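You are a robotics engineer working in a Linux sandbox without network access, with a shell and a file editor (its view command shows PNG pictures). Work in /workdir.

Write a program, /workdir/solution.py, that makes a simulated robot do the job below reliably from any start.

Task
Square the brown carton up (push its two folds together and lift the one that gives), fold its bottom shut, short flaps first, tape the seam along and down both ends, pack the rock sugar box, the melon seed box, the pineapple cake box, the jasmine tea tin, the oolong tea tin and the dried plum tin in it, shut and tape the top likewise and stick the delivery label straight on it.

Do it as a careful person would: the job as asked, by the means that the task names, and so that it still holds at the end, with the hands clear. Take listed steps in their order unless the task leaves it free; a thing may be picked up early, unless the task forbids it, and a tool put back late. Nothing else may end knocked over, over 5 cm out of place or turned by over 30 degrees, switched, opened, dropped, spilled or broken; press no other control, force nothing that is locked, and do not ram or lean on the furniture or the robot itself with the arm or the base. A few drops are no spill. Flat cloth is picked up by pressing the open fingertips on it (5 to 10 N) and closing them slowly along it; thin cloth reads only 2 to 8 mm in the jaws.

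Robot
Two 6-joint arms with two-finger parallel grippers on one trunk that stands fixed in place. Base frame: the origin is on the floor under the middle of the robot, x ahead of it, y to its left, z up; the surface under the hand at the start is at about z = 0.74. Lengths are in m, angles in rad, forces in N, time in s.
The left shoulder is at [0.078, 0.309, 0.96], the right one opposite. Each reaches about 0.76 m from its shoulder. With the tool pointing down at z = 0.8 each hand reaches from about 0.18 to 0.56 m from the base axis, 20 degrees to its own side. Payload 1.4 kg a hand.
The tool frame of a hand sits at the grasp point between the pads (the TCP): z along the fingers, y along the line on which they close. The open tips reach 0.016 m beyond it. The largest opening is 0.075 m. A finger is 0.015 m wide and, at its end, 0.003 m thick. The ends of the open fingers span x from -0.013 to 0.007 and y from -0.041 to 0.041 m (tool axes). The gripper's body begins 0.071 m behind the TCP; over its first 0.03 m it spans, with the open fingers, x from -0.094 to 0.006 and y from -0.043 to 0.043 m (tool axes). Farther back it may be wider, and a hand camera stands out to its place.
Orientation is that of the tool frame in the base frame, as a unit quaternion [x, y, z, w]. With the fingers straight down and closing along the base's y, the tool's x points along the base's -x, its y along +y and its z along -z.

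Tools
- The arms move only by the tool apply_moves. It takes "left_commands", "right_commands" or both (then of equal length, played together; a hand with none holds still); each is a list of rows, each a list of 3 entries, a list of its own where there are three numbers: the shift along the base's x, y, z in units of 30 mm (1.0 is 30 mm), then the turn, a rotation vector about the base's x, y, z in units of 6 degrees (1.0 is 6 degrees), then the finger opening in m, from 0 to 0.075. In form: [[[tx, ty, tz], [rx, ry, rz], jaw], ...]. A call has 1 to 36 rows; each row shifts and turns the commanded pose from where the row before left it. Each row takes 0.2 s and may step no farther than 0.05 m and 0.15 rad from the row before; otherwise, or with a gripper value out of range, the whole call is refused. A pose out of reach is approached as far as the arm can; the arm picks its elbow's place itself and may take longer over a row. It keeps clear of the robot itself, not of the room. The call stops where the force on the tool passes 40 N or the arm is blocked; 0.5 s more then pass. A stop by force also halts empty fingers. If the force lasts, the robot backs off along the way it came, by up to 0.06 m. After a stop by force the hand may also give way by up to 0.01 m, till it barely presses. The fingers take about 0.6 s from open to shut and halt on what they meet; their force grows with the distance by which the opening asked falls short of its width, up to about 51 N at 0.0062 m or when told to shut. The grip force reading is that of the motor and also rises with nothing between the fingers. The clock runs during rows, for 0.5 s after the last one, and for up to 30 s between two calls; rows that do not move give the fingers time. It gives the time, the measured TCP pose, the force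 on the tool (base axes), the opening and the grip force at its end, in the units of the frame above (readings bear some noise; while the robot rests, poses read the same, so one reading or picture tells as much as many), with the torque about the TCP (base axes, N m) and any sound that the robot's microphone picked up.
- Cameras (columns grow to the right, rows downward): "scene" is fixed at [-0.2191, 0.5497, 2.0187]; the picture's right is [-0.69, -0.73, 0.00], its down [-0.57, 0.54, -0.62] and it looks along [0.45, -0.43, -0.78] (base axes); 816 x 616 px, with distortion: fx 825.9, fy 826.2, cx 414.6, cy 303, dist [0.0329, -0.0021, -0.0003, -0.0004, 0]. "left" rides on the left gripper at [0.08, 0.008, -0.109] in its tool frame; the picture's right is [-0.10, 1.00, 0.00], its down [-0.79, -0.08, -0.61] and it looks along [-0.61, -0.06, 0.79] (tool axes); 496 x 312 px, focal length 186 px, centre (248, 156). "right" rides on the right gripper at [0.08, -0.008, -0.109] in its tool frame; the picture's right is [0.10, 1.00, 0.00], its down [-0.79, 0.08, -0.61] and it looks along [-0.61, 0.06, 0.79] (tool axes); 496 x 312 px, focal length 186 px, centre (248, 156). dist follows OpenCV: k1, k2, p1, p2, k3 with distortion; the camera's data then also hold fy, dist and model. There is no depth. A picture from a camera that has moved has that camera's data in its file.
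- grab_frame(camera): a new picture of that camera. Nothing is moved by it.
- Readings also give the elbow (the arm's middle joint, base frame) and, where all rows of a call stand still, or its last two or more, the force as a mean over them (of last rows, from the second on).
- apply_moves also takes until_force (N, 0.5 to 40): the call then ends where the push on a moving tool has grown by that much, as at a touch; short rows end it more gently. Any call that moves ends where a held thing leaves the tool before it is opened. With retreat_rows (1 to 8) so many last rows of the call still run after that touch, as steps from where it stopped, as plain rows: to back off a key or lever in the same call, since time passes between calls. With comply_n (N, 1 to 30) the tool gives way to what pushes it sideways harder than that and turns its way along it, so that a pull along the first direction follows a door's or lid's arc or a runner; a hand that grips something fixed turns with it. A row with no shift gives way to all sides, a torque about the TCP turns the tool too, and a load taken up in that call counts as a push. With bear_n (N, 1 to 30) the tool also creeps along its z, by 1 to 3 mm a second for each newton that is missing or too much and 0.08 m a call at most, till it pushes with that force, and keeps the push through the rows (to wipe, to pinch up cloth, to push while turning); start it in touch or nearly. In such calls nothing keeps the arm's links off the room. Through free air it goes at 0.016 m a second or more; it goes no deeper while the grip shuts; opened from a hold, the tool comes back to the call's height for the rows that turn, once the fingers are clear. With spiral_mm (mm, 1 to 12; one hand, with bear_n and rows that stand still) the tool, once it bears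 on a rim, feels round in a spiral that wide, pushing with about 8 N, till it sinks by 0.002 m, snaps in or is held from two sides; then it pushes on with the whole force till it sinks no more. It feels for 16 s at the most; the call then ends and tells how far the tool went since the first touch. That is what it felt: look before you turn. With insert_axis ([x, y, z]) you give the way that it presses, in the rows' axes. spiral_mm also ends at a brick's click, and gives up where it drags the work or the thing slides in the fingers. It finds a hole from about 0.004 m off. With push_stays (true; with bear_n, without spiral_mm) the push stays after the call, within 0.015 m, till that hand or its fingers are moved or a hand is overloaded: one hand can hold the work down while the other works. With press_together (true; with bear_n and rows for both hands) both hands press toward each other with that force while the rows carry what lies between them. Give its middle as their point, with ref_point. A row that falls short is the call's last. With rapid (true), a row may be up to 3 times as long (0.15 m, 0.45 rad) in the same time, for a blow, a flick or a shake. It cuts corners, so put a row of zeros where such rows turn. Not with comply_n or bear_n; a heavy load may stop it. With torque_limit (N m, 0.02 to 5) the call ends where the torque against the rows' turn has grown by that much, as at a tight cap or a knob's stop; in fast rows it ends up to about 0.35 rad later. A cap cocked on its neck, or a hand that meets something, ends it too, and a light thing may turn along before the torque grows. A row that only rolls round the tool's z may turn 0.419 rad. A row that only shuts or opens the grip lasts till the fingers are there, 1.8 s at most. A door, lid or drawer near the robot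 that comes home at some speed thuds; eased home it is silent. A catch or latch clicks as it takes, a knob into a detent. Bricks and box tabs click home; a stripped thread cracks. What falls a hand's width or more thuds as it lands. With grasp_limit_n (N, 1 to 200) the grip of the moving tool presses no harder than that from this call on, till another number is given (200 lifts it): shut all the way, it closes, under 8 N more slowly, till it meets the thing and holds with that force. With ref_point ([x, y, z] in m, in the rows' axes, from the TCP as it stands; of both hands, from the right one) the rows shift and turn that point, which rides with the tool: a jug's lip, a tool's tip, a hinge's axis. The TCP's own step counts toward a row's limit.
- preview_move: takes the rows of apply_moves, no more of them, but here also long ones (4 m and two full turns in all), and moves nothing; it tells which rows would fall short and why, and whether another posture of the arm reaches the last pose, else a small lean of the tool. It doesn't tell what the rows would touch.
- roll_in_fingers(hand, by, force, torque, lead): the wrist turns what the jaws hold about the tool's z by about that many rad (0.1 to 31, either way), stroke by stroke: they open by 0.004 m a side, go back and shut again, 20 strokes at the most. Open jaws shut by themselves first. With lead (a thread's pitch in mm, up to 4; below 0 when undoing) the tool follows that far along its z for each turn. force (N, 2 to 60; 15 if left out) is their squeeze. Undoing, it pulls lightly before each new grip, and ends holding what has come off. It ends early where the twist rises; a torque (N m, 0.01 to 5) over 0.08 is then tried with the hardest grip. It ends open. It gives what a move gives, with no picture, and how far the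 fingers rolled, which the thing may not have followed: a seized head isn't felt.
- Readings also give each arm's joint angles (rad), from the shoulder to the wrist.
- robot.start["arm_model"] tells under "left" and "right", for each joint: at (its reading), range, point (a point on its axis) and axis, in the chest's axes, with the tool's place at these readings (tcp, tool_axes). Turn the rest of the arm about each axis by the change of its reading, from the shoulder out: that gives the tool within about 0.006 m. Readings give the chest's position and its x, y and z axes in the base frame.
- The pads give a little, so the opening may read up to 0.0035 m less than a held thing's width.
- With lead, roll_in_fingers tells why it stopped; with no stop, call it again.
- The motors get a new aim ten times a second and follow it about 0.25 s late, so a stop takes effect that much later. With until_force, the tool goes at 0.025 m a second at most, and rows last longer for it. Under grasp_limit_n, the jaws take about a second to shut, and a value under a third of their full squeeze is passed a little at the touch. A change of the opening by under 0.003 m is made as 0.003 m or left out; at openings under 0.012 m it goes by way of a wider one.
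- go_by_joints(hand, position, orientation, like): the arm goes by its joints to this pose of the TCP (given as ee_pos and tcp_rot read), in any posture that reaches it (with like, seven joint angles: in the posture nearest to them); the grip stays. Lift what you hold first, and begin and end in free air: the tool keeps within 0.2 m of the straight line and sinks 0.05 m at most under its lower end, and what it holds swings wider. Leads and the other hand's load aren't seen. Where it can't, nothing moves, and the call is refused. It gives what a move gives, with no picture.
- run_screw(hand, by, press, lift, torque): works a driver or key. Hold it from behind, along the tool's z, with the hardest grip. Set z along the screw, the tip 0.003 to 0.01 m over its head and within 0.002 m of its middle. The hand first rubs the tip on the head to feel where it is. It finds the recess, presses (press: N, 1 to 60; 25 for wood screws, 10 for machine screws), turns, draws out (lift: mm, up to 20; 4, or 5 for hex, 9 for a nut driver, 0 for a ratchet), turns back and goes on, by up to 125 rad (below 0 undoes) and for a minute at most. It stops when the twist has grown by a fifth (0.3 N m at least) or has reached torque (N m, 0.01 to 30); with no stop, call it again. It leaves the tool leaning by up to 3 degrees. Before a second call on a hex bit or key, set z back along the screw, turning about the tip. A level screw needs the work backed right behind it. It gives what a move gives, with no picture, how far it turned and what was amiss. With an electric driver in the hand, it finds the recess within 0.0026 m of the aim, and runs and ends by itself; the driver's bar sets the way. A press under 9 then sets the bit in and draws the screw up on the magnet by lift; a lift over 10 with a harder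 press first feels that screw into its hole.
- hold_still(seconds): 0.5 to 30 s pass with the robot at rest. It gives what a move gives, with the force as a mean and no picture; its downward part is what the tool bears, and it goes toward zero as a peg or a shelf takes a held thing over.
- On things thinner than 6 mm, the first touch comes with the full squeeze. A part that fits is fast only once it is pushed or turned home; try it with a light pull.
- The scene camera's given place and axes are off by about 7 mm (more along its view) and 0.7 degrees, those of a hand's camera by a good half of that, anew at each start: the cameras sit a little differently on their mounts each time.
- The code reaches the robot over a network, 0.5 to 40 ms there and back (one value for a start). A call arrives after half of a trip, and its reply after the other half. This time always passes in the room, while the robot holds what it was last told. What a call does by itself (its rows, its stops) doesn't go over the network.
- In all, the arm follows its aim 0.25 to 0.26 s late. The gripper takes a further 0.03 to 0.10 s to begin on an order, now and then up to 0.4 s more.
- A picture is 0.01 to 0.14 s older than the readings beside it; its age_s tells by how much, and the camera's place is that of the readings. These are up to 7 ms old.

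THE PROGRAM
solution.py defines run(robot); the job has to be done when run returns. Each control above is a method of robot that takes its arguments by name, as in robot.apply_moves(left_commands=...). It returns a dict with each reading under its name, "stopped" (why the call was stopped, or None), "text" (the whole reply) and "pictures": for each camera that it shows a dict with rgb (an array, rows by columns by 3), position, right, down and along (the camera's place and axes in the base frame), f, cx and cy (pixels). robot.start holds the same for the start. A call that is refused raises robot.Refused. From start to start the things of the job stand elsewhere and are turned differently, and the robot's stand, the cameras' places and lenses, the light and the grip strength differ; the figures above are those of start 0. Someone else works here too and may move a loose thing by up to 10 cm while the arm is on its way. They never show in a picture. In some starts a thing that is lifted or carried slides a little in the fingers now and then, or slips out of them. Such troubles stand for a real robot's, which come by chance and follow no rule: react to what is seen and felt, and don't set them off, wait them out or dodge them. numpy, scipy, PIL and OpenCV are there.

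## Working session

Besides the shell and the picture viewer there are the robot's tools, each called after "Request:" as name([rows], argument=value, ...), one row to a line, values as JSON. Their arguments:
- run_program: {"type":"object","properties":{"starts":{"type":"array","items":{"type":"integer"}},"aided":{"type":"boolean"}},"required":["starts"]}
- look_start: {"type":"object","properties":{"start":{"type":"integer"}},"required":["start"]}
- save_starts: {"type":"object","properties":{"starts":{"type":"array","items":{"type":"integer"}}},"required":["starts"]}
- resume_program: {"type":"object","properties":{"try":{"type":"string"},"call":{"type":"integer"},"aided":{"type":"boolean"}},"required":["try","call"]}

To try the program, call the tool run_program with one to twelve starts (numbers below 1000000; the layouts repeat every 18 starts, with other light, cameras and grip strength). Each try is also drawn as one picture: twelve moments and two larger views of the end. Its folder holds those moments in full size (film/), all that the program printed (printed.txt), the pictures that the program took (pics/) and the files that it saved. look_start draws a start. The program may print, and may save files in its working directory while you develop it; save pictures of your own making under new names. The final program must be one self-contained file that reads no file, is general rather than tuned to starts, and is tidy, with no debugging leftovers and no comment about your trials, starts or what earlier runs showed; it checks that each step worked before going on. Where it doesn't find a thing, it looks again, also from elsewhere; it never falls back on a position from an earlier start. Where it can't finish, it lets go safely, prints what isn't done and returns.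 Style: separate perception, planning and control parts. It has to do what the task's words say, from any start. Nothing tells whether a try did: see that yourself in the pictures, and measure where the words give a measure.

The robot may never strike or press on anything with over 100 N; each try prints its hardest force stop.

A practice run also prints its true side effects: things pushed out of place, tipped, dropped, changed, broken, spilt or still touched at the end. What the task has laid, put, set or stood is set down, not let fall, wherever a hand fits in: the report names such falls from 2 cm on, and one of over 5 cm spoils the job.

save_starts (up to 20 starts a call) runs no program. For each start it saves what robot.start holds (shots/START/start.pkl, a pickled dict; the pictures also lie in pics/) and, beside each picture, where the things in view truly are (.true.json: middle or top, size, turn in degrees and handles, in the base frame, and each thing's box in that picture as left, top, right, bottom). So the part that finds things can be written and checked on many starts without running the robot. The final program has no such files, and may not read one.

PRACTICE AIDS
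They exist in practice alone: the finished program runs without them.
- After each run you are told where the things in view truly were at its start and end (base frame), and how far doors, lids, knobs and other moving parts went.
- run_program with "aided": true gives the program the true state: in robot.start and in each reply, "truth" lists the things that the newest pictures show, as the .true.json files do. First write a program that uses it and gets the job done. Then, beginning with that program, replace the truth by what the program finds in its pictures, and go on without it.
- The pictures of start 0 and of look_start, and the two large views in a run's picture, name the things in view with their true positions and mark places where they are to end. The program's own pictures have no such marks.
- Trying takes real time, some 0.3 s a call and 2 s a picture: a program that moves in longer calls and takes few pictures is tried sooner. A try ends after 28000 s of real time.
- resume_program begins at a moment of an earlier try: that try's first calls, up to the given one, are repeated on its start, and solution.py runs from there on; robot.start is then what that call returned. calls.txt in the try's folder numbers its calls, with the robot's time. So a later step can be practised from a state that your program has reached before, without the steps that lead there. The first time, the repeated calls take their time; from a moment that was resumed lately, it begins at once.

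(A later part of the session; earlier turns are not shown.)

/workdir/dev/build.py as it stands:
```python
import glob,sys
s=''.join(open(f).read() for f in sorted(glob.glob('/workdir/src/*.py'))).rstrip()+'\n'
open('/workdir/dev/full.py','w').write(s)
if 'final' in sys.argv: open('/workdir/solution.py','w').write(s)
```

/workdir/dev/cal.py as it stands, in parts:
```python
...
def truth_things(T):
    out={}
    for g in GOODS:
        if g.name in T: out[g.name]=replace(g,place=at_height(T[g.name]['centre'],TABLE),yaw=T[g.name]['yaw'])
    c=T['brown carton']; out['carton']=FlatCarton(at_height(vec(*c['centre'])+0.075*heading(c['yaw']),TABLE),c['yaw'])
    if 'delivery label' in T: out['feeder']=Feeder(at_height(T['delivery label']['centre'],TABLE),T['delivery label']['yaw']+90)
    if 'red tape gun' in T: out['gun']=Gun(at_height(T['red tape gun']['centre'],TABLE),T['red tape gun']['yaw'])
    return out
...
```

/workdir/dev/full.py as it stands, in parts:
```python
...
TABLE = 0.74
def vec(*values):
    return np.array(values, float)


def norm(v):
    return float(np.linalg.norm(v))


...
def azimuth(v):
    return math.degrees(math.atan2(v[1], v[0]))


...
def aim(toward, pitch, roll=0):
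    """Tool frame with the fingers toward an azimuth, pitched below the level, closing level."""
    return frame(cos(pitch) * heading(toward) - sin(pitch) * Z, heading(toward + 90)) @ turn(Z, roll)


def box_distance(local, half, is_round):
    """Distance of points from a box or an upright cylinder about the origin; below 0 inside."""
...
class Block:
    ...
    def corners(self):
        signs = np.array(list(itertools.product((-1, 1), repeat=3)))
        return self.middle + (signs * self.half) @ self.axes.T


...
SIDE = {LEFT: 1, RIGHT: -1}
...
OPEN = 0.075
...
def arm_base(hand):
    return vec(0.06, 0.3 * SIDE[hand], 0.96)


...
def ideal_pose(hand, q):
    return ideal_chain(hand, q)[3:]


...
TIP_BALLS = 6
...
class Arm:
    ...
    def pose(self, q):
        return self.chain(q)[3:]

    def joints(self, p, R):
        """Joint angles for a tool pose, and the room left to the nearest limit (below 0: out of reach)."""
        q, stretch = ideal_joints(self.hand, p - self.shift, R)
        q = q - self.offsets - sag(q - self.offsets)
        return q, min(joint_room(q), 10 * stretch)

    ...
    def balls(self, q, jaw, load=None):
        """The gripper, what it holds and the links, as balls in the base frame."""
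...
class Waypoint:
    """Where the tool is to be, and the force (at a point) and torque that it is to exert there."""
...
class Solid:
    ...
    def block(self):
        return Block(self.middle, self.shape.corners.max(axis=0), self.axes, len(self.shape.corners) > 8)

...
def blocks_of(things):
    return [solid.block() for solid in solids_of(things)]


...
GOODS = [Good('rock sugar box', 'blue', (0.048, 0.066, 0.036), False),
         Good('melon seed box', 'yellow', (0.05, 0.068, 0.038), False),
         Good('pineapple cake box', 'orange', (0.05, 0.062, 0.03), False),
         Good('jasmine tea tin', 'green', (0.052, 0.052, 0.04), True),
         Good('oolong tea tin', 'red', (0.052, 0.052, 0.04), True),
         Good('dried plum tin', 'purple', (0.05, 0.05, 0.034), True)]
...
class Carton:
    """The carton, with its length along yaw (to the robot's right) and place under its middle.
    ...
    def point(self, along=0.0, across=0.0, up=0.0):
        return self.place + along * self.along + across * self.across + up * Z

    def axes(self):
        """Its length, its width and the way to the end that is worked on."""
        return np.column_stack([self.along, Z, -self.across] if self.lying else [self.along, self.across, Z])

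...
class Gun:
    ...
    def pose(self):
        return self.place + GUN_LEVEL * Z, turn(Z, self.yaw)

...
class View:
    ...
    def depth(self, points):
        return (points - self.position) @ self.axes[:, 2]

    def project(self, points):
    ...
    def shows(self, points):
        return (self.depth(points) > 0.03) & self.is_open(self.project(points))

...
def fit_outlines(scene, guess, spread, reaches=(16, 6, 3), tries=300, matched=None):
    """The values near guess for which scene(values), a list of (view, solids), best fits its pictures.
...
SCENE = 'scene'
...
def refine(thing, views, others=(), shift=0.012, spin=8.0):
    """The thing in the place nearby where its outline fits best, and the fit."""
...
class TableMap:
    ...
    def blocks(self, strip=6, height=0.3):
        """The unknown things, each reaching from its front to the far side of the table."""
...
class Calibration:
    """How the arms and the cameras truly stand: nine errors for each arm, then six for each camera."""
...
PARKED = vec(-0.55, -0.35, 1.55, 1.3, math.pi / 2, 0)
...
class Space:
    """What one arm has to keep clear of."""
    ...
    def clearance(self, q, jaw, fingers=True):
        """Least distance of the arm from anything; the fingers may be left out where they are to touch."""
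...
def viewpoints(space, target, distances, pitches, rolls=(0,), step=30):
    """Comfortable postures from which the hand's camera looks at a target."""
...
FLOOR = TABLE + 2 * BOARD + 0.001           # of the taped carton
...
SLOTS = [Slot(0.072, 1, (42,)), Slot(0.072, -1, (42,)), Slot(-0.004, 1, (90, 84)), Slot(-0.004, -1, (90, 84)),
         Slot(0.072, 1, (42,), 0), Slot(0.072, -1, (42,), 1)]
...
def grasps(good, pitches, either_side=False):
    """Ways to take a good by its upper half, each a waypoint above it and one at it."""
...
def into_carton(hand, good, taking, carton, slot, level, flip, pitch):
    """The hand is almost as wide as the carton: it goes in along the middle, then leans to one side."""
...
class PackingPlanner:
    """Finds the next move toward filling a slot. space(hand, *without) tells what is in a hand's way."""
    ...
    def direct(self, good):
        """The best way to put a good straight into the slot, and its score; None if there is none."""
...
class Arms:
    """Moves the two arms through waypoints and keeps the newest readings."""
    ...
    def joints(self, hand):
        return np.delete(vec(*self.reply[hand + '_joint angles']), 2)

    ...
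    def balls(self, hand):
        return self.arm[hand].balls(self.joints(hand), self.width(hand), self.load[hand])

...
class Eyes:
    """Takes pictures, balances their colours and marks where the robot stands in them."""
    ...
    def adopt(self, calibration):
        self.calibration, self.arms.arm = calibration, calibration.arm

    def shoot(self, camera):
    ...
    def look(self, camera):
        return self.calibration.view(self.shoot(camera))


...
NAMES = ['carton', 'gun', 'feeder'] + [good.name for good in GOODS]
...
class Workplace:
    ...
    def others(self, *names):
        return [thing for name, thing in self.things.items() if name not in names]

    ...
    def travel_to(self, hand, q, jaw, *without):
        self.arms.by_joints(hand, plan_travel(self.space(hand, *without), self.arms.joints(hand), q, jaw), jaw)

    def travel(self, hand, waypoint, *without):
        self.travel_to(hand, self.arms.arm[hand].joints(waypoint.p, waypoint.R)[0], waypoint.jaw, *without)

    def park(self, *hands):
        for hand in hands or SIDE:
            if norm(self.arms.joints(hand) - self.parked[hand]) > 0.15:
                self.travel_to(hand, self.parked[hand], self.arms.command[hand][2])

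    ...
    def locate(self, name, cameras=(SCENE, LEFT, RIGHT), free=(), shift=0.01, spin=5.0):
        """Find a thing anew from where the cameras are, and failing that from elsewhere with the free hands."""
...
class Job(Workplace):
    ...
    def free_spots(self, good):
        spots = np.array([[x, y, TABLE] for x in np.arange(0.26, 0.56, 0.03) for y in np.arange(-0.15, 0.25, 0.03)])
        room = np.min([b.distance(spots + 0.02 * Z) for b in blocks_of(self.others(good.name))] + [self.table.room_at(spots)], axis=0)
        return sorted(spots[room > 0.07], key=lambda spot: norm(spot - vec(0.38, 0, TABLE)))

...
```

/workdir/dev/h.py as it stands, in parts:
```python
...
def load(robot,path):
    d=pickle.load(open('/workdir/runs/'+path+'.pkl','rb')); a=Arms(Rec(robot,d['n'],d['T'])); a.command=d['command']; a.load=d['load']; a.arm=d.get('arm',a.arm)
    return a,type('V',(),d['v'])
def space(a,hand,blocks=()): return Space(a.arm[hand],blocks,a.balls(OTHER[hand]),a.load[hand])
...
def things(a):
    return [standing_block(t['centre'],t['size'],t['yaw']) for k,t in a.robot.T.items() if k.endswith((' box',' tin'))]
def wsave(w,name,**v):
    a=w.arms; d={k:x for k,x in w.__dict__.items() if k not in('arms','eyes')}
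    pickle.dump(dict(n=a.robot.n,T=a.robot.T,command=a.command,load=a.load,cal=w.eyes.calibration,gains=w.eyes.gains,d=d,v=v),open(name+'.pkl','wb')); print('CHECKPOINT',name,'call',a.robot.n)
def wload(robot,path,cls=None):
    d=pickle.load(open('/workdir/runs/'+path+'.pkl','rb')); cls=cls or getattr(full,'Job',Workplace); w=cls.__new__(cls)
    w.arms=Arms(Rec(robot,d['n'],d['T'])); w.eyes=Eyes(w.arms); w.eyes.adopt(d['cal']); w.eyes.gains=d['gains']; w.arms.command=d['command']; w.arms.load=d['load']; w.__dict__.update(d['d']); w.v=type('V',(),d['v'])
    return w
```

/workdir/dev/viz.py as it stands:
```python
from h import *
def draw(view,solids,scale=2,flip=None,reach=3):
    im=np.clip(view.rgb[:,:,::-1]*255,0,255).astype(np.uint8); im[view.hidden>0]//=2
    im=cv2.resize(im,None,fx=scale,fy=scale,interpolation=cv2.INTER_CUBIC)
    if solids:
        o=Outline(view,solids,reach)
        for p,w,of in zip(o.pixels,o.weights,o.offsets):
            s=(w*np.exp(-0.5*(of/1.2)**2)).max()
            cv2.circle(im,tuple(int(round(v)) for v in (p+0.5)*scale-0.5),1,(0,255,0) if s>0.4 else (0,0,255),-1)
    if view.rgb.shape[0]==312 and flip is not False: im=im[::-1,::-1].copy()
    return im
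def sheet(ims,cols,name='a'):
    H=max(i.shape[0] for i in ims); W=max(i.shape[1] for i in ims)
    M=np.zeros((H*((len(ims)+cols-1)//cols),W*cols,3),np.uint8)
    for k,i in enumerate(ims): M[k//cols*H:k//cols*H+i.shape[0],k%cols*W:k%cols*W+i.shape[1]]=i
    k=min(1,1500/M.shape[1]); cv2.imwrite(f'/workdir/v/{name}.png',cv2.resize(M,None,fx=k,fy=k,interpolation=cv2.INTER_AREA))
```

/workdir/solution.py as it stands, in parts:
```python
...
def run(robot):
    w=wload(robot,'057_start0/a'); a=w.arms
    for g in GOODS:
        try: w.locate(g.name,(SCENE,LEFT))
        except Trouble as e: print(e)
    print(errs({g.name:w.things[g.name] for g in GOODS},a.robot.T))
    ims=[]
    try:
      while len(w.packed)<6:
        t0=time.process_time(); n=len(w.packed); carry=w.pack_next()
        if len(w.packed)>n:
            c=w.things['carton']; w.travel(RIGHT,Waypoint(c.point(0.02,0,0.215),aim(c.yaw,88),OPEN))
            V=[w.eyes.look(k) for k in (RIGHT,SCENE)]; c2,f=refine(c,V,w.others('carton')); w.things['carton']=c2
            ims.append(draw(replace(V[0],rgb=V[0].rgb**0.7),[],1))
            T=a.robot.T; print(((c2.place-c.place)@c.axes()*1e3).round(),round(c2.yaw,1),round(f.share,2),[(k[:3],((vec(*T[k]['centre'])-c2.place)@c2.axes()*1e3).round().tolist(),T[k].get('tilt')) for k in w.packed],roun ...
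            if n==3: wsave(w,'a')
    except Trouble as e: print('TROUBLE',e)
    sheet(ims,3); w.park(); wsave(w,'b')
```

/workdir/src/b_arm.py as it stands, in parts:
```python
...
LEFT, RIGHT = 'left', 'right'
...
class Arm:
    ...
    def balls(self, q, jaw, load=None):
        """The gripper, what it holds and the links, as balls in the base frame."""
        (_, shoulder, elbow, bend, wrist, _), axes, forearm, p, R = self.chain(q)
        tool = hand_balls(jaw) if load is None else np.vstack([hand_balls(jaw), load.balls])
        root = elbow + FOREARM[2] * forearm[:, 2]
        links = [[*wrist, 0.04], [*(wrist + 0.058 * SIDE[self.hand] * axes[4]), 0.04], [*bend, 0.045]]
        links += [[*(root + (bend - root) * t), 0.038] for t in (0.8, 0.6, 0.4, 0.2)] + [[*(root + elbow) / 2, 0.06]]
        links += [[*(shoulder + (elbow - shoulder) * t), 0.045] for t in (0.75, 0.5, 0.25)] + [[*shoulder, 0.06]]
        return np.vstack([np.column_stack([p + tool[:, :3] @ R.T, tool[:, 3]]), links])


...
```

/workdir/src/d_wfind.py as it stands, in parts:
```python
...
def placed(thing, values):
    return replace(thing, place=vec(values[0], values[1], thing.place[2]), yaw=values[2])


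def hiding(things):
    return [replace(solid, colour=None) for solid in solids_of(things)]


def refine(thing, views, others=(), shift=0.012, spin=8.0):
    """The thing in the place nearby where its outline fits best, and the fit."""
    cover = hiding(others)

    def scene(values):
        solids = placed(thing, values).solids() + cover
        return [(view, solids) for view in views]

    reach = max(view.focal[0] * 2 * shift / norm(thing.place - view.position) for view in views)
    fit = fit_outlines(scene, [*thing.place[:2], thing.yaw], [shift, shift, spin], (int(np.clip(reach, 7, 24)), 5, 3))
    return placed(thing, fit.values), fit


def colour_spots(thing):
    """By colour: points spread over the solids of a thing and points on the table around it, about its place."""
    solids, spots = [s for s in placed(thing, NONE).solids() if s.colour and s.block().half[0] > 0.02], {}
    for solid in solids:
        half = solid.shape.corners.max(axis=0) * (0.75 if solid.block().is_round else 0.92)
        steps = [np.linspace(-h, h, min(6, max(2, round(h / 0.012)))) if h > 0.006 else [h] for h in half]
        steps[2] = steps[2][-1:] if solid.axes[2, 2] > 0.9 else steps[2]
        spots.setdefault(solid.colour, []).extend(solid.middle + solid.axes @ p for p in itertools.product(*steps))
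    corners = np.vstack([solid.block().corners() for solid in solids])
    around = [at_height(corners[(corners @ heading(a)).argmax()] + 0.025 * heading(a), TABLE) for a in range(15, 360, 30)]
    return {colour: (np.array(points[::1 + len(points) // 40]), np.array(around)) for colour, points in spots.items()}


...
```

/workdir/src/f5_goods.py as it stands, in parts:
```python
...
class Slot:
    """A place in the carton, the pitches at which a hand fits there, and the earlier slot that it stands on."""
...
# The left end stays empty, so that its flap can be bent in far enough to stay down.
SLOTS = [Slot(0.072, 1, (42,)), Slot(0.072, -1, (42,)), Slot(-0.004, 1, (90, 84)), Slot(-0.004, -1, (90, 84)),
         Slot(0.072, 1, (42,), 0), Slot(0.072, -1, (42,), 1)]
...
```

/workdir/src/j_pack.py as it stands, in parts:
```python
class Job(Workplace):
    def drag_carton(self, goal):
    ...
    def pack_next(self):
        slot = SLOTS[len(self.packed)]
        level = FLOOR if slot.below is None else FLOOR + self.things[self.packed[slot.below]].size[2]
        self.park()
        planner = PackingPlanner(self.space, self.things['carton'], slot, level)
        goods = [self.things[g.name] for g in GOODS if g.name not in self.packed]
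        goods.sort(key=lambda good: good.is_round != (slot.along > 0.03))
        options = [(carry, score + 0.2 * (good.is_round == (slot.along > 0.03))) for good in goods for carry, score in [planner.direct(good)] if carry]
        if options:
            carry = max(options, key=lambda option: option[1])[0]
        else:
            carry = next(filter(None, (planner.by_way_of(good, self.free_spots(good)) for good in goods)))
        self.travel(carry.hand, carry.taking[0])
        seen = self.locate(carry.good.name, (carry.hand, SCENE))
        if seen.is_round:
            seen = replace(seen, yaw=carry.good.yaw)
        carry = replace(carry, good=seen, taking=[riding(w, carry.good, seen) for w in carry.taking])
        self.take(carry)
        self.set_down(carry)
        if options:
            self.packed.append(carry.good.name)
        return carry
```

Request:
resume_program(try="057_start0", call=376, aided=true)

```text
start 0: the program crashed; ended at 671 s after 32 calls; force stops 0; side effects: none; picture: runs/058_start0/film.png
truly, at the start (base frame, m): brown carton middle [0.411, -0.158, 0.742], turned -86.0 degrees; rock sugar box middle [0.603, 0.145, 0.758], turned 8.0 degrees; brown carton inside top [0.366, -0.162, 0.818], turned -86.0 degrees; melon seed box middle [0.45, 0.15, 0.759], turned 157.0 degrees; pineapple cake box middle [0.66, -0.007, 0.755], turned -118.0 degrees; jasmine tea tin middle [0.34, 0.171, 0.76], turned -101.0 degrees; oolong tea tin middle [0.47, 0.046, 0.76], turned 104.0 degrees; dried plum tin middle [0.544, 0.015, 0.757], turned -81.0 degrees; delivery label middle [0.629, -0.14, 0.815], turned -90.0 degrees; brown carton front bottom flap middle [0.322, -0.165, 0.742], turned to 0.0 degrees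 (shut 90.0, open 0.0); brown carton left bottom flap middle [0.324, -0.13, 0.748], turned to 0.0 degrees (shut 90.0, open 0.0); brown carton back bottom flap middle [0.333, -0.314, 0.751], turned to 0.0 degrees (shut 90.0, open 0.0); brown carton left wall middle [0.408, -0.123, 0.748], turned to 2.0 degrees (shut 90.0, open 0.0); brown carton back wall middle [0.422, -0.308, 0.751], turned to 178.0 degrees (shut 90.0, open 0.0); brown carton front top flap middle [0.5, -0.152, 0.742], turned to 0.0 degrees (shut 90.0, open 0.0); brown carton left top flap middle [0.493, -0.117, 0.748], turned to 0.0 degrees (shut 90.0, open 0.0)
truly, at the end (base frame, m): brown carton middle [0.478, -0.123, 0.792], turned -45.0 degrees; rock sugar box middle [0.603, 0.145, 0.758], turned 8.0 degrees; melon seed box middle [0.449, 0.151, 0.759], turned 155.0 degrees; pineapple cake box middle [0.66, -0.007, 0.755], turned -118.0 degrees; jasmine tea tin middle [0.505, -0.203, 0.767], turned -173.0 degrees; oolong tea tin middle [0.482, 0.103, 0.76], turned 111.0 degrees; dried plum tin middle [0.58, 0.035, 0.757], turned -88.0 degrees; delivery label middle [0.629, -0.14, 0.815], turned -90.0 degrees; brown carton back top flap middle [0.37, -0.233, 0.881], turned to -0.9 degrees (shut 90.0, open 0.0); brown carton right top flap middle [0.503, -0.257, 0.877], turned to -0.0 degrees (shut 90.0, open 0.0); brown carton back wall middle [0.37, -0.232, 0.793], turned to 90.7 degrees (shut 90.0, open 0.0); brown carton left top flap middle [0.345, -0.098, 0.877], turned to 0.1 degrees (shut 90.0, open 0.0); red tape gun middle [0.432, -0.592, 0.769], turned 15.0 degrees; brown carton right wall middle [0.503, -0.257, 0.792], turned to 89.3 degrees (shut 90.0, open 0.0); brown carton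 front top flap middle [0.479, -0.122, 0.881], turned to -0.9 degrees (shut 90.0, open 0.0)
truly, parts that move: brown carton front bottom flap turns from 90 (shut) to 0 (open) degrees: 0 at the start, 0 to 90.1 on the way, 90.1 at the end; brown carton left bottom flap turns from 90 (shut) to 0 (open) degrees: 0 at the start, 0 to 91.4 on the way, 91.3 at the end; brown carton back bottom flap turns from 90 (shut) to 0 (open) degrees: 0 at the start, 0 to 90 on the way, 89.9 at the end; brown carton left wall turns from 90 (shut) to 0 (open) degrees: 2 at the start, 2 to 89.3 on the way, 89.3 at the end; brown carton back wall turns from 90 (shut) to 0 (open) degrees: 178 at the start, 90.7 to 178 on the way, 90.7 at the end; brown carton front top flap turns from 90 (shut) to 0 (open) degrees: 0 at the start, -0.9 to 0 on the way, -0.9 at the end; brown carton left top flap turns from 90 (shut) to 0 (open) degrees: 0 at the start, 0 to 0.1 on the way, 0.1 at the end; brown carton right top flap turns from 90 (shut) to 0 (open) degrees: -0 at the start, -0 to -0 on the way, -0 at the end
the jasmine tea tin is not to be seen
rock(-3,-1,-0) melo(-3,-1,0) pine(-4,-1,-0) jasm(-3,0,0) oolo(-3,-0,0) drie(-3,-1,0)
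   took jasmine tea tin right 0.051 0.051
   miss [ 0. -2.  1.]
[-3. -1.  0.] -44.0 0.5 [('jas', [80.0, 38.0, 27.0], 0)] 1
Traceback (most recent call last):
  File "solution.py", line 12, in run
    t0=time.process_time(); n=len(w.packed); carry=w.pack_next()
                                                   ~~~~~~~~~~~^^
  File "/workdir/dev/full.py", line 1682, in pack_next
    carry = next(filter(None, (planner.by_way_of(good, self.free_spots(good)) for good in goods)))
StopIteration
```

```bash
cd /workdir; cat >> dev/h.py <<'E'
def fake(things,cal=None,table=None,fixtures=None,q=None):
    """offline workplace with arms at given joints"""
    class R: pass
    r=R(); r.start={}; q=q or {h:PARKED for h in SIDE}
    for h in SIDE:
        p,M=ideal_pose(h,q[h]); r.start.update({h+'_ee_pos':p,h+'_tcp_rot':Rotation.from_matrix(M).as_quat(),h+'_joint angles':np.insert(q[h],2,0),h+'_width':OPEN})
    w=Job.__new__(Job); w.arms=Arms(r); w.eyes=Eyes(w.arms); w.eyes.adopt(cal or Calibration()); w.things=dict(things); w.table=table; w.fixtures=fixtures if fixtures is not None else table.blocks(); w.parked=q; w.packed=[]
    return w
def oload(path):
    d=pickle.load(open('/workdir/runs/'+path+'.pkl','rb')); w=fake(d['d']['things'],d['cal'],d['d']['table'],q=d['d']['parked']); w.__dict__.update(d['d']); w.T=d['T']; return w
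def why(space,w,fingers=True):
    q,room=space.arm.joints(w.p,w.R); b=space.arm.balls(q,w.jaw,space.load)[0 if fingers else TIP_BALLS:-4]
    g=box_distance((b[None,:,:3]-space.middles[:,None])@space.axes,space.halves[:,None],space.rounds)-b[:,3]; i,j=np.unravel_index(g.argmin(),g.shape)
    return f'room {room:.2f} q {np.degrees(q).round()} clr {space.clearance(q,w.jaw,fingers):.3f} block {space.middles[i]} {g.min():.3f} ball {j-len(b)} table {(b[:,2]-b[:,3]).min()-TABLE:.3f}'
E
cat > dev/t9.py <<'E'
from cal import *
w=oload('057_start0/a'); w.things.update({k:v for k,v in truth_things(w.T).items() if k.endswith('tin')}); del w.things['jasmine tea tin']
w.things['oolong tea tin'].place=vec(0.482,0.103,TABLE); w.things['dried plum tin'].place=vec(0.58,0.035,TABLE)
c=w.things['carton']; P=PackingPlanner(w.space,c,SLOTS[1],FLOOR); print(P.entries)
s=replace(GOODS[3],place=c.place)
for h in SIDE:
    for x in into_carton(h,s,next(grasps(s,[42])),c,SLOTS[1],FLOOR,0,42).leaving: print(why(w.space(h,*NAMES[3:]),x,False))
for g in GOODS:
    if g.name in w.things: print(g.name,P.direct(w.things[g.name])[1],len(w.free_spots(w.things[g.name])))
E
cd dev; python3 t9.py
```

```text
[]
room 0.19 q [52. 73. 44. 12. 81.  2.] clr 0.006 block [ 0.371 -0.231  0.793] 0.006 ball -32 table 0.034
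room 0.18 q [51. 70. 44. 16. 80.  2.] clr 0.011 block [ 0.504 -0.254  0.877] 0.011 ball -23 table 0.064
room 0.15 q [54. 68. 41. 22. 97.  3.] clr 0.021 block [ 0.477 -0.121  0.881] 0.021 ball -29 table 0.087
room -0.24 q [54. 67. 13. 51. 97.  3.] clr 0.049 block [ 0.343 -0.099  0.877] 0.049 ball -11 table 0.221
room 0.57 q [ 22.  39. 106.  31. 138.  72.] clr -0.028 block [ 0.477 -0.121  0.881] -0.028 ball -7 table 0.034
room 0.57 q [ 23.  36. 102.  38. 138.  73.] clr -0.003 block [ 0.477 -0.121  0.881] -0.003 ball -7 table 0.064
room 0.68 q [ 22.  26. 114.  16. 131.  58.] clr 0.020 block [ 0.371 -0.231  0.881] 0.020 ball -28 table 0.087
room 0.68 q [ 22.  15.  94.  47. 131.  58.] clr 0.065 block [ 0.343 -0.099  0.877] 0.065 ball -11 table 0.230
rock sugar box 0.1 15
melon seed box 0.1 20
pineapple cake box 0.1 15
oolong tea tin 0.1 17
dried plum tin 0.1 19
```

```bash
cd /workdir; cat > dev/t9.py <<'E'
from cal import *
for P in ((0.42,-0.18),(0.42,-0.28)):
  print(P,'radial',azimuth(vec(*P,0)-arm_base(RIGHT)))
  for yaw in (30,15,0,-15,-30,-45,-60):
    c=Carton(vec(*P,TABLE),yaw,taped=True); s=replace(GOODS[3],place=c.place); sp=Space(Arm(RIGHT),blocks_of([c])); row=''
    for k,flip,pitch in ((0,0,42),(1,0,42),(2,0,90),(3,0,90),(2,180,90),(3,180,90),(4,0,42),(5,0,42)):
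        W=into_carton(RIGHT,s,next(grasps(s,[pitch])),c,SLOTS[k],FLOOR+0.04*(k>3),flip,pitch).leaving
        row+=f' | {min(sp.arm.joints(w.p,w.R)[1] for w in W):5.2f} {1e3*min(sp.clearance(sp.arm.joints(w.p,w.R)[0],w.jaw,False) for w in W):3.0f}'
    print(yaw,row)
E
cd dev; python3 t9.py; ls ../runs/058_start0/film ../runs/058_start0/pics | head -40
```

```text
(0.42, -0.18) radial 18.43494882292201
30  |  0.82   6 |  0.79   6 |  0.08  -5 |  0.08   0 | -0.85   6 | -0.91   6 |  0.86   6 |  0.81   6
15  |  0.80   6 |  0.82   6 |  0.07  -2 |  0.07  -4 | -1.08   6 | -1.02   6 |  0.82   6 |  0.83   6
0  |  0.79   6 |  0.83   6 |  0.08   2 |  0.08  -5 | -0.77   6 | -0.72   6 |  0.80   6 |  0.86   6
-15  |  0.78   6 |  0.70   6 |  0.09   3 |  0.09  -4 | -0.46   6 | -0.43  -7 |  0.81   6 |  0.70   6
-30  |  0.78   6 |  0.58 -10 |  0.10   3 |  0.10 -11 | -0.16   6 | -0.14 -16 |  0.78   6 |  0.58   6
-45  |  0.64   6 |  0.53 -29 |  0.12   3 |  0.12 -18 |  0.13   6 |  0.14 -21 |  0.64   6 |  0.53   6
-60  |  0.43   6 |  0.39 -34 |  0.14   3 |  0.14 -22 |  0.17   6 |  0.17 -23 |  0.43   6 |  0.39  -9
(0.42, -0.28) radial 3.1798301198642287
30  |  0.76   6 |  0.70   6 |  0.13  -5 |  0.13   3 | -0.55  -2 | -0.59   6 |  0.76   6 |  0.72   6
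15  |  0.74   6 |  0.71   6 |  0.12  -5 |  0.12   0 | -0.84   6 | -0.90   6 |  0.77   6 |  0.72   6
0  |  0.72   6 |  0.73   6 |  0.12  -2 |  0.12  -3 | -1.08   6 | -1.02   6 |  0.74   6 |  0.75   6
-15  |  0.70   6 |  0.75   6 |  0.12   2 |  0.12  -5 | -0.78   6 | -0.72   6 |  0.72   6 |  0.80   6
-30  |  0.70   6 |  0.70   6 |  0.13   3 |  0.13  -4 | -0.47   6 | -0.43  -7 |  0.72   6 |  0.70   6
-45  |  0.71   6 |  0.58 -10 |  0.14   3 |  0.14 -11 | -0.17   6 | -0.14 -16 |  0.75   6 |  0.58   6
-60  |  0.64   6 |  0.53 -29 |  0.16   3 |  0.16 -18 |  0.12   6 |  0.13 -21 |  0.64   6 |  0.53   6
../runs/058_start0/film:
00_586s.png
01_618s.png
02_633s.png
03_634s.png
04_634s.png
05_635s.png
06_635s.png
07_635s.png
08_636s.png
09_642s.png
10_668s.png
11_671s.png

../runs/058_start0/pics:
448_scene.json
448_scene.png
449_left.json
449_left.png
450_scene.json
450_scene.png
451_left.json
451_left.png
452_scene.json
452_scene.png
453_left.json
453_left.png
454_scene.json
454_scene.png
455_left.json
455_left.png
456_scene.json
456_scene.png
457_left.json
457_left.png
458_scene.json
458_scene.png
459_left.json
459_left.png
461_right.json
```

```bash
cd /workdir; cat > solution.py <<'E'
import sys; sys.path.insert(0,'/workdir/dev')
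from cal import *
def run(robot):
    w=wload(robot,'057_start0/a'); a=w.arms; ims=[]
    tgt=vec(0.40,-0.2,1.12)
    p=vec(0.33,0.12,1.1); q=max(viewpoints(w.space(LEFT),tgt,(0.2,0.25),(0,10,-10),step=10),key=lambda q:-abs(a.arm[LEFT].pose(q)[0][0]-0.38)-abs(ideal_pose(LEFT,q)[1][2,2]))
    w.travel(RIGHT,Waypoint(vec(0.40,-0.25,0.96),aim(8,88),0.056)); w.travel_to(LEFT,q,OPEN)
    for cam,sc in ((LEFT,3),(SCENE,3)):
        v=w.eyes.look(cam); v.hidden[:]=0; im=draw(replace(v,rgb=v.rgb**0.45),[],sc,flip=False); B=a.balls(RIGHT)[-12:-7]
        for b,px,d in zip(B,v.project(B[:,:3]),v.depth(B[:,:3])): cv2.circle(im,((px+0.5)*sc).astype(int).tolist(),int(sc*v.focal[0]*b[3]/d),(0,255,0),1)
        c=((v.project(B[:1,:3])[0]+0.5)*sc).astype(int); im=cv2.getRectSubPix(im,(740,640),(float(c[0]),float(c[1])))
        ims.append(im[::-1,::-1] if cam==LEFT else im)
    sheet(ims,2)
E
```

```text
(no output)
```

Request:
resume_program(try="057_start0", call=376, aided=true)

```text
start 0: the program ran to its end; ended at 641 s after 4 calls; force stops 0; side effects: none; picture: runs/059_start0/film.png
truly, at the start (base frame, m): brown carton middle [0.411, -0.158, 0.742], turned -86.0 degrees; rock sugar box middle [0.603, 0.145, 0.758], turned 8.0 degrees; brown carton inside top [0.366, -0.162, 0.818], turned -86.0 degrees; melon seed box middle [0.45, 0.15, 0.759], turned 157.0 degrees; pineapple cake box middle [0.66, -0.007, 0.755], turned -118.0 degrees; jasmine tea tin middle [0.34, 0.171, 0.76], turned -101.0 degrees; oolong tea tin middle [0.47, 0.046, 0.76], turned 104.0 degrees; dried plum tin middle [0.544, 0.015, 0.757], turned -81.0 degrees; delivery label middle [0.629, -0.14, 0.815], turned -90.0 degrees; brown carton front bottom flap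 middle [0.322, -0.165, 0.742], turned to 0.0 degrees (shut 90.0, open 0.0); brown carton left bottom flap middle [0.324, -0.13, 0.748], turned to 0.0 degrees (shut 90.0, open 0.0); brown carton back bottom flap middle [0.333, -0.314, 0.751], turned to 0.0 degrees (shut 90.0, open 0.0); brown carton left wall middle [0.408, -0.123, 0.748], turned to 2.0 degrees (shut 90.0, open 0.0); brown carton back wall middle [0.422, -0.308, 0.751], turned to 178.0 degrees (shut 90.0, open 0.0); brown carton front top flap middle [0.5, -0.152, 0.742], turned to 0.0 degrees (shut 90.0, open 0.0); brown carton left top flap middle [0.493, -0.117, 0.748], turned to 0.0 degrees (shut 90.0, open 0.0)
truly, at the end (base frame, m): brown carton middle [0.478, -0.123, 0.792], turned -45.0 degrees; rock sugar box middle [0.603, 0.145, 0.758], turned 8.0 degrees; brown carton inside top [0.424, -0.177, 0.748], turned -45.0 degrees; melon seed box middle [0.449, 0.151, 0.759], turned 155.0 degrees; pineapple cake box middle [0.66, -0.007, 0.755], turned -118.0 degrees; jasmine tea tin middle [0.34, 0.171, 0.76], turned -101.0 degrees; oolong tea tin middle [0.482, 0.103, 0.76], turned 111.0 degrees; dried plum tin middle [0.58, 0.035, 0.757], turned -88.0 degrees; delivery label middle [0.629, -0.14, 0.815], turned -90.0 degrees; brown carton back top flap middle [0.37, -0.233, 0.881], turned to -0.9 degrees (shut 90.0, open 0.0); brown carton right top flap middle [0.503, -0.257, 0.877], turned to -0.0 degrees (shut 90.0, open 0.0); brown carton front top flap middle [0.479, -0.122, 0.881], turned to -0.9 degrees (shut 90.0, open 0.0); brown carton back wall middle [0.37, -0.232, 0.793], turned to 90.7 degrees (shut 90.0, open 0.0); brown carton left top flap middle [0.345, -0.098, 0.877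], turned to 0.1 degrees (shut 90.0, open 0.0); brown carton right wall middle [0.503, -0.257, 0.792], turned to 89.3 degrees (shut 90.0, open 0.0); brown carton back bottom flap middle [0.397, -0.205, 0.742], turned to 89.9 degrees (shut 90.0, open 0.0)
truly, parts that move: brown carton front bottom flap turns from 90 (shut) to 0 (open) degrees: 0 at the start, 0 to 0 on the way, 0 at the end; brown carton left bottom flap turns from 90 (shut) to 0 (open) degrees: 0 at the start, 0 to 0 on the way, 0 at the end; brown carton back bottom flap turns from 90 (shut) to 0 (open) degrees: 0 at the start, 0 to 89.9 on the way, 89.9 at the end; brown carton left wall turns from 90 (shut) to 0 (open) degrees: 2 at the start, 2 to 89.3 on the way, 89.3 at the end; brown carton back wall turns from 90 (shut) to 0 (open) degrees: 178 at the start, 90.7 to 178 on the way, 90.7 at the end; brown carton front top flap turns from 90 (shut) to 0 (open) degrees: 0 at the start, -0.9 to 0 on the way, -0.9 at the end; brown carton left top flap turns from 90 (shut) to 0 (open) degrees: 0 at the start, 0 to 0.1 on the way, 0.1 at the end; brown carton back top flap turns from 90 (shut) to 0 (open) degrees: -0.9 at the start, -0.9 to -0.9 on the way, -0.9 at the end
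```

View /workdir/v/a.png

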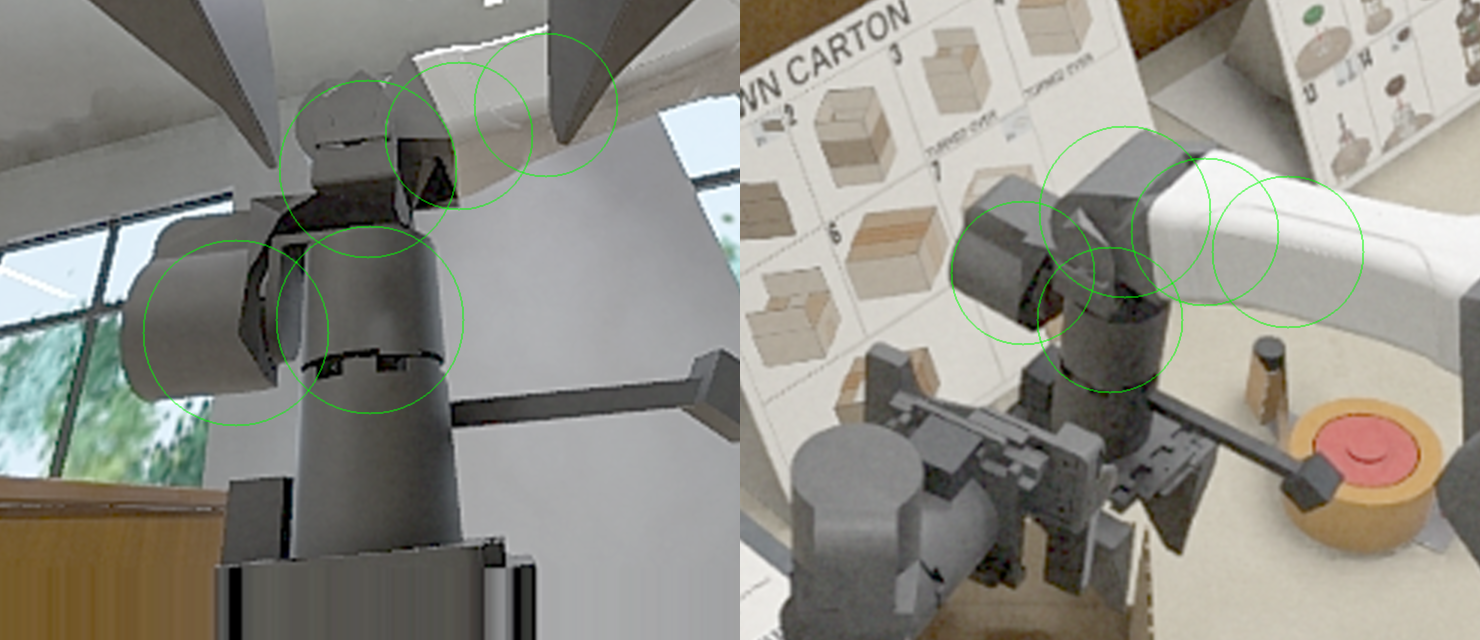

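```bash
cd /workdir
python3 - <<'E'
p='src/b_arm.py'; s=open(p).read()
s=s.replace("links = [[*wrist, 0.04], [*(wrist + 0.058 * SIDE[self.hand] * axes[4]), 0.04], [*bend, 0.045]]","links = [[*(wrist + out * SIDE[self.hand] * axes[4]), 0.033] for out in (0, 0.045, 0.077)] + [[*bend, 0.045]]")
open(p,'w').write(s)
p='src/f5_goods.py'; s=open(p).read()
s=s.replace("Slot(-0.004, 1, (90, 84)), Slot(-0.004, -1, (90, 84))","Slot(0.01, 1, (83,)), Slot(0.01, -1, (83,))")
open(p,'w').write(s)
p='src/j_pack.py'; s=open(p).read()
s=s.replace("goods = [self.things[g.name] for g in GOODS if g.name not in self.packed]","goods = [self.things[g.name] for g in GOODS if g.name not in self.packed and (g.is_round or len(self.packed) > 1)]")
open(p,'w').write(s)
E
python3 dev/build.py; sed -i 's/(2,0,90),(3,0,90),(2,180,90),(3,180,90)/(2,0,83),(3,0,83)/' dev/t9.py; cd dev; python3 t9.py; cd ..
cat > solution.py <<'E'
import sys; sys.path.insert(0,'/workdir/dev')
from cal import *
def run(robot):
    w=wload(robot,'057_start0/a'); a=w.arms
    for g in GOODS[4:]: w.locate(g.name,(SCENE,LEFT))
    w.drag_carton(replace(w.things['carton'],place=vec(0.42,-0.19,TABLE),yaw=-10)); w.park(); w.locate('carton')
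    ims=[]
    try:
      while len(w.packed)<6:
        t0=time.process_time(); n=len(w.packed); carry=w.pack_next()
        if len(w.packed)>n:
            c=w.things['carton']; w.travel(RIGHT,Waypoint(c.point(0.02,0,0.215),aim(c.yaw,88),OPEN))
            V=[w.eyes.look(k) for k in (RIGHT,SCENE)]; c2,f=refine(c,V,w.others('carton')); w.things['carton']=c2
            ims.append(draw(replace(V[0],rgb=V[0].rgb**0.7),[],1))
            T=a.robot.T; print(((c2.place-c.place)@c.axes()*1e3).round(),round(c2.yaw,1),round(f.share,2),[(k[:3],((vec(*T[k]['centre'])-c2.place)@c2.axes()*1e3).round().tolist(),T[k].get('tilt')) for k in w.packed],round(time.process_time()-t0))
            pickle.dump((V,w.things,T),open(f'v{n}.pkl','wb'))
    except Exception as e: print('TROUBLE',repr(e))
    sheet(ims,3); w.park(); wsave(w,'b')
E
```

```text
(0.42, -0.18) radial 18.43494882292201
30  |  0.82   6 |  0.79   6 |  0.22   4 |  0.22   4 |  0.86   6 |  0.81   6
15  |  0.80   6 |  0.82   6 |  0.22   4 |  0.22   4 |  0.82   6 |  0.83   6
0  |  0.79   6 |  0.83   6 |  0.22   4 |  0.22   4 |  0.80   6 |  0.86   6
-15  |  0.78   6 |  0.70   6 |  0.21   4 |  0.21   4 |  0.81   6 |  0.70   6
-30  |  0.78   6 |  0.58  -3 |  0.20   4 |  0.20  -6 |  0.78   6 |  0.58   6
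-45  |  0.64   6 |  0.53 -23 |  0.19   4 |  0.19 -12 |  0.64   6 |  0.53   6
-60  |  0.43   6 |  0.39 -24 |  0.17   4 |  0.17 -14 |  0.43   6 |  0.39  -6
(0.42, -0.28) radial 3.1798301198642287
30  |  0.76   6 |  0.70   6 |  0.25   4 |  0.25   4 |  0.76   6 |  0.72   6
15  |  0.74   6 |  0.71   6 |  0.26   4 |  0.26   4 |  0.77   6 |  0.72   6
0  |  0.72   6 |  0.73   6 |  0.26   4 |  0.26   4 |  0.74   6 |  0.75   6
-15  |  0.70   6 |  0.75   6 |  0.26   4 |  0.26   4 |  0.72   6 |  0.80   6
-30  |  0.70   6 |  0.70   6 |  0.25   4 |  0.25   4 |  0.72   6 |  0.70   6
-45  |  0.71   6 |  0.58  -2 |  0.24   4 |  0.24  -6 |  0.75   6 |  0.58   6
-60  |  0.64   6 |  0.53 -23 |  0.22   4 |  0.22 -12 |  0.64   6 |  0.53   6
```

Request:
resume_program(try="057_start0", call=376, aided=true)

```text
start 0: the program crashed; ended at 696 s after 40 calls; force stops 0; side effects: none; picture: runs/060_start0/film.png
truly, at the start (base frame, m): brown carton middle [0.411, -0.158, 0.742], turned -86.0 degrees; rock sugar box middle [0.603, 0.145, 0.758], turned 8.0 degrees; brown carton inside top [0.366, -0.162, 0.818], turned -86.0 degrees; melon seed box middle [0.45, 0.15, 0.759], turned 157.0 degrees; pineapple cake box middle [0.66, -0.007, 0.755], turned -118.0 degrees; jasmine tea tin middle [0.34, 0.171, 0.76], turned -101.0 degrees; oolong tea tin middle [0.47, 0.046, 0.76], turned 104.0 degrees; dried plum tin middle [0.544, 0.015, 0.757], turned -81.0 degrees; delivery label middle [0.629, -0.14, 0.815], turned -90.0 degrees; brown carton front bottom flap middle [0.322, -0.165, 0.742], turned to 0.0 degrees (shut 90.0, open 0.0); brown carton left bottom flap middle [0.324, -0.13, 0.748], turned to 0.0 degrees (shut 90.0, open 0.0); brown carton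 back bottom flap middle [0.333, -0.314, 0.751], turned to 0.0 degrees (shut 90.0, open 0.0); brown carton left wall middle [0.408, -0.123, 0.748], turned to 2.0 degrees (shut 90.0, open 0.0); brown carton back wall middle [0.422, -0.308, 0.751], turned to 178.0 degrees (shut 90.0, open 0.0); brown carton front top flap middle [0.5, -0.152, 0.742], turned to 0.0 degrees (shut 90.0, open 0.0); brown carton left top flap middle [0.493, -0.117, 0.748], turned to 0.0 degrees (shut 90.0, open 0.0)
truly, at the end (base frame, m): brown carton middle [0.434, -0.112, 0.792], turned -11.0 degrees; rock sugar box middle [0.603, 0.145, 0.758], turned 8.0 degrees; melon seed box middle [0.449, 0.151, 0.759], turned 155.0 degrees; pineapple cake box middle [0.66, -0.007, 0.755], turned -118.0 degrees; oolong tea tin middle [0.482, 0.103, 0.76], turned 111.0 degrees; dried plum tin middle [0.58, 0.035, 0.757], turned -88.0 degrees; delivery label middle [0.629, -0.14, 0.815], turned -90.0 degrees; brown carton back top flap middle [0.406, -0.263, 0.881], turned to 0.1 degrees (shut 90.0, open 0.0); brown carton left top flap middle [0.31, -0.167, 0.877], turned to 0.1 degrees (shut 90.0, open 0.0); brown carton back wall middle [0.406, -0.264, 0.793], turned to 90.7 degrees (shut 90.0, open 0.0); brown carton right top flap middle [0.529, -0.209, 0.877], turned to -0.0 degrees (shut 90.0, open 0.0); brown carton left wall middle [0.31, -0.167, 0.793], turned to 89.3 degrees (shut 90.0, open 0.0); brown carton front top flap middle [0.434, -0.112, 0.881], turned to -0.9 degrees (shut 90.0, open 0.0); red tape gun middle [0.432, -0.592, 0.769], turned 15.0 degrees
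truly, parts that move: brown carton front bottom flap turns from 90 (shut) to 0 (open) degrees: 0 at the start, 0 to 90.1 on the way, 90.1 at the end; brown carton left bottom flap turns from 90 (shut) to 0 (open) degrees: 0 at the start, 0 to 91.3 on the way, 91.2 at the end; brown carton back bottom flap turns from 90 (shut) to 0 (open) degrees: 0 at the start, 0 to 89.9 on the way, 89.9 at the end; brown carton left wall turns from 90 (shut) to 0 (open) degrees: 2 at the start, 2 to 89.3 on the way, 89.3 at the end; brown carton back wall turns from 90 (shut) to 0 (open) degrees: 178 at the start, 90.7 to 178 on the way, 90.7 at the end; brown carton front top flap turns from 90 (shut) to 0 (open) degrees: 0 at the start, -0.9 to 0 on the way, -0.9 at the end; brown carton left top flap turns from 90 (shut) to 0 (open) degrees: 0 at the start, 0 to 0.1 on the way, 0.1 at the end; brown carton back top flap turns from 90 (shut) to 0 (open) degrees: -0.9 at the start, -0.9 to 0.1 on the way, 0.1 at the end
   took jasmine tea tin right 0.051 0.051
   miss [ 0. -1.  1.]
[ 2. -1.  0.] -11.4 0.56 [('jas', [77.0, 38.0, 27.0], 0)] 1
TROUBLE Trouble('the dried plum tin is not to be seen')
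Traceback (most recent call last):
  File "solution.py", line 18, in run
    sheet(ims,3); w.park(); wsave(w,'b')
                            ~~~~~^^^^^^^
  File "/workdir/dev/h.py", line 41, in wsave
    pickle.dump(dict(n=a.robot.n,T=a.robot.T,command=a.command,load=a.load,cal=w.eyes.calibration,gains=w.eyes.gains,d=d,v=v),open(name+'.pkl','wb')); print('CHECKPOINT',name,'call',a.robot.n)
    ~~~~~~~~~~~^^^^^^^^^^^^^^^^^^^^^^^^^^^^^^^^^^^^^^^^^^^^^^^^^^^^^^^^^^^^^^^^^^^^^^^^^^^^^^^^^^^^^^^^^^^^^^^^^^^^^^^^^^^^^^^^^^^^^^^^^^^^^^^^^^^^^^
_pickle.PicklingError: Can't pickle <class 'h.V'>: attribute lookup V on h failed
```

View /workdir/v/a.png

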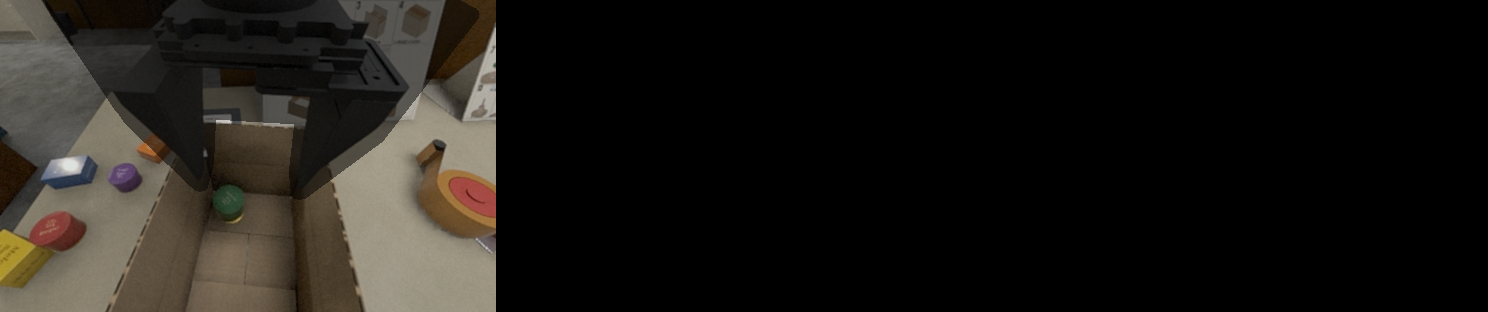

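```bash
cd /workdir; sed -i "s/if k not in('arms','eyes')/if k not in('arms','eyes','v')/" dev/h.py; f=$(ls runs/060_start0/pics/*.png | tail -2); g=$(ls runs/060_start0/pics/*right.png | tail -3 | head -1); python3 dev/mont.py $g $f -c 3 -s 0.8 -g 0.7
```

```text
(no output)
```

View /workdir/v/a.png

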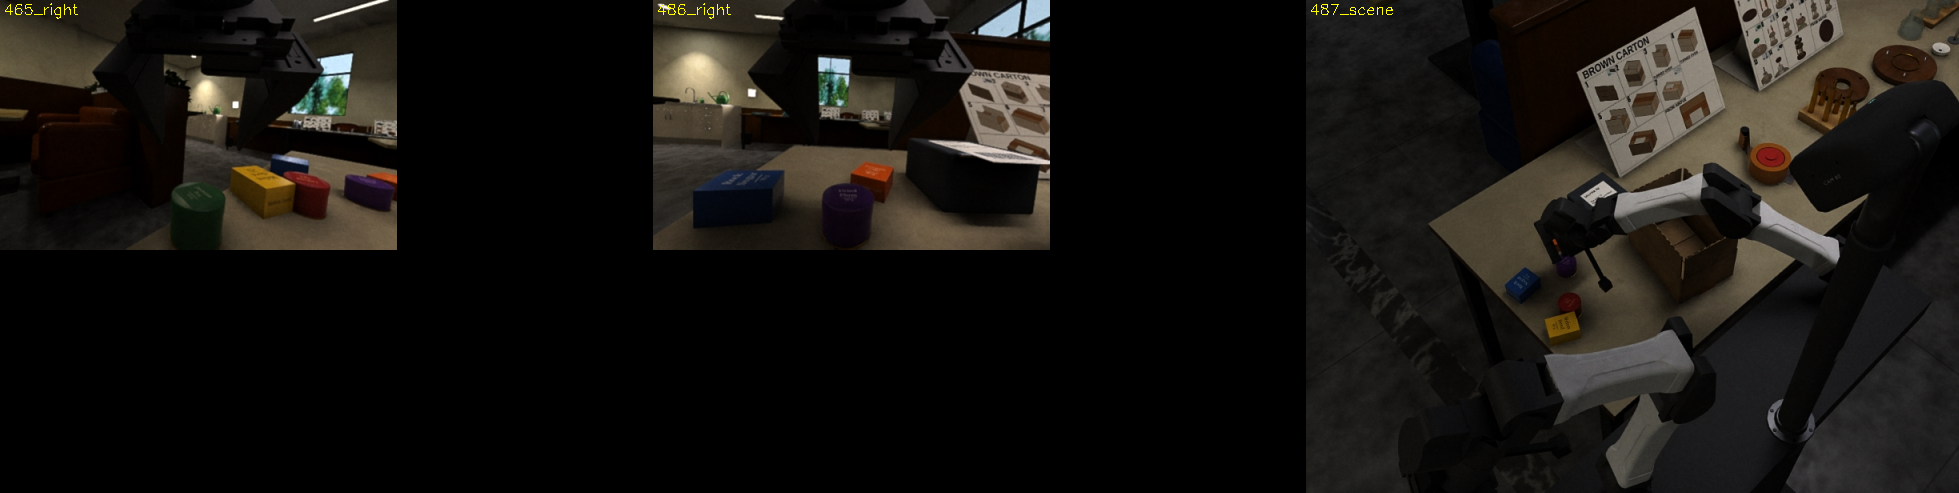

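```bash
cd /workdir; cat >> dev/h.py <<'E'
import traceback
def watch(w):
    """keep every view with the things as then believed"""
    w.eyes.seen=[]; shoot=w.eyes.shoot
    def sh(c):
        s=shoot(c); v=w.eyes.calibration.view(s)
        w.eyes.seen.append((w.arms.robot.n,c,replace(v,rgb=v.rgb.astype(np.float16)),dict(w.things),dict(w.arms.robot.T))); del w.eyes.seen[:-60]; return s
    w.eyes.shoot=sh
def dump(w): pickle.dump(w.eyes.seen,open('views.pkl','wb'))
def views(run):
    return [(n,c,replace(v,rgb=v.rgb.astype(np.float32)),th,T) for n,c,v,th,T in pickle.load(open(f'/workdir/runs/{run}/views.pkl','rb'))]
def session(robot,path,body):
    w=wload(robot,path); watch(w)
    try: body(w,w.arms)
    except Trouble as e: print('TROUBLE',e,'|',' < '.join(f'{f.name}:{f.lineno}' for f in traceback.extract_tb(e.__traceback__)[:0:-1]),'call',w.arms.robot.n)
    finally: dump(w)
E
cat > solution.py <<'E'
import sys; sys.path.insert(0,'/workdir/dev')
from cal import *
def body(w,a):
    for g in GOODS[4:]: w.locate(g.name,(SCENE,LEFT))
    w.drag_carton(replace(w.things['carton'],place=vec(0.42,-0.19,TABLE),yaw=-10)); w.park(); w.locate('carton')
    while len(w.packed)<6:
        t0=time.process_time(); n=len(w.packed); carry=w.pack_next()
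        if len(w.packed)>n:
            c=w.things['carton']; w.travel(RIGHT,Waypoint(c.point(0.02,0,0.215),aim(c.yaw,88),OPEN))
            V=[w.eyes.look(k) for k in (RIGHT,SCENE)]; c2,f=refine(c,V,w.others('carton')); w.things['carton']=c2
            T=a.robot.T; print(((c2.place-c.place)@c.axes()*1e3).round(),round(c2.yaw,1),round(f.share,2),[(k[:3],((vec(*T[k]['centre'])-c2.place)@c2.axes()*1e3).round().tolist(),T[k].get('tilt')) for k in w.packed],round(time.process_time()-t0))
            wsave(w,f'p{n}')
    w.park(); wsave(w,'b')
def run(robot): session(robot,'057_start0/a',body)
E
python3 - <<'E'
p='src/d_wfind.py'; s=open(p).read()
a=s.index('def refine('); b=s.index('def colour_spots')
s=s[:a]+'''def refine(thing, views, others=(), shift=0.012, spin=8.0):
    """The thing in the place nearby where its outline fits best, and the fit.

    Each view is allowed a small error of its own, in height and in its line of sight.
    """
    cover = hiding(others)

    def scene(values):
        solids = placed(thing, values).solids() + cover
        return [(replace(view, position=view.position + error[0] * Z, centre=view.centre + error[1:]), solids)
                for view, error in zip(views, values[3:].reshape(-1, 3))]

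    views = [view for view in views if any(view.shows(solid.block().corners()).any() for solid in thing.solids())]
    reach = max([view.focal[0] * 2 * shift / norm(thing.place - view.position) for view in views] + [7])
    fit = fit_outlines(scene, [*thing.place[:2], thing.yaw] + [0, 0, 0] * len(views),
                       [shift, shift, spin] + [0.0015, 0.4, 0.4] * len(views), (int(min(reach, 24)), 5, 3) if views else ())
    return placed(thing, fit.values), fit


'''+s[b:]
open(p,'w').write(s)
E
python3 dev/build.py
```

```text
(no output)
```

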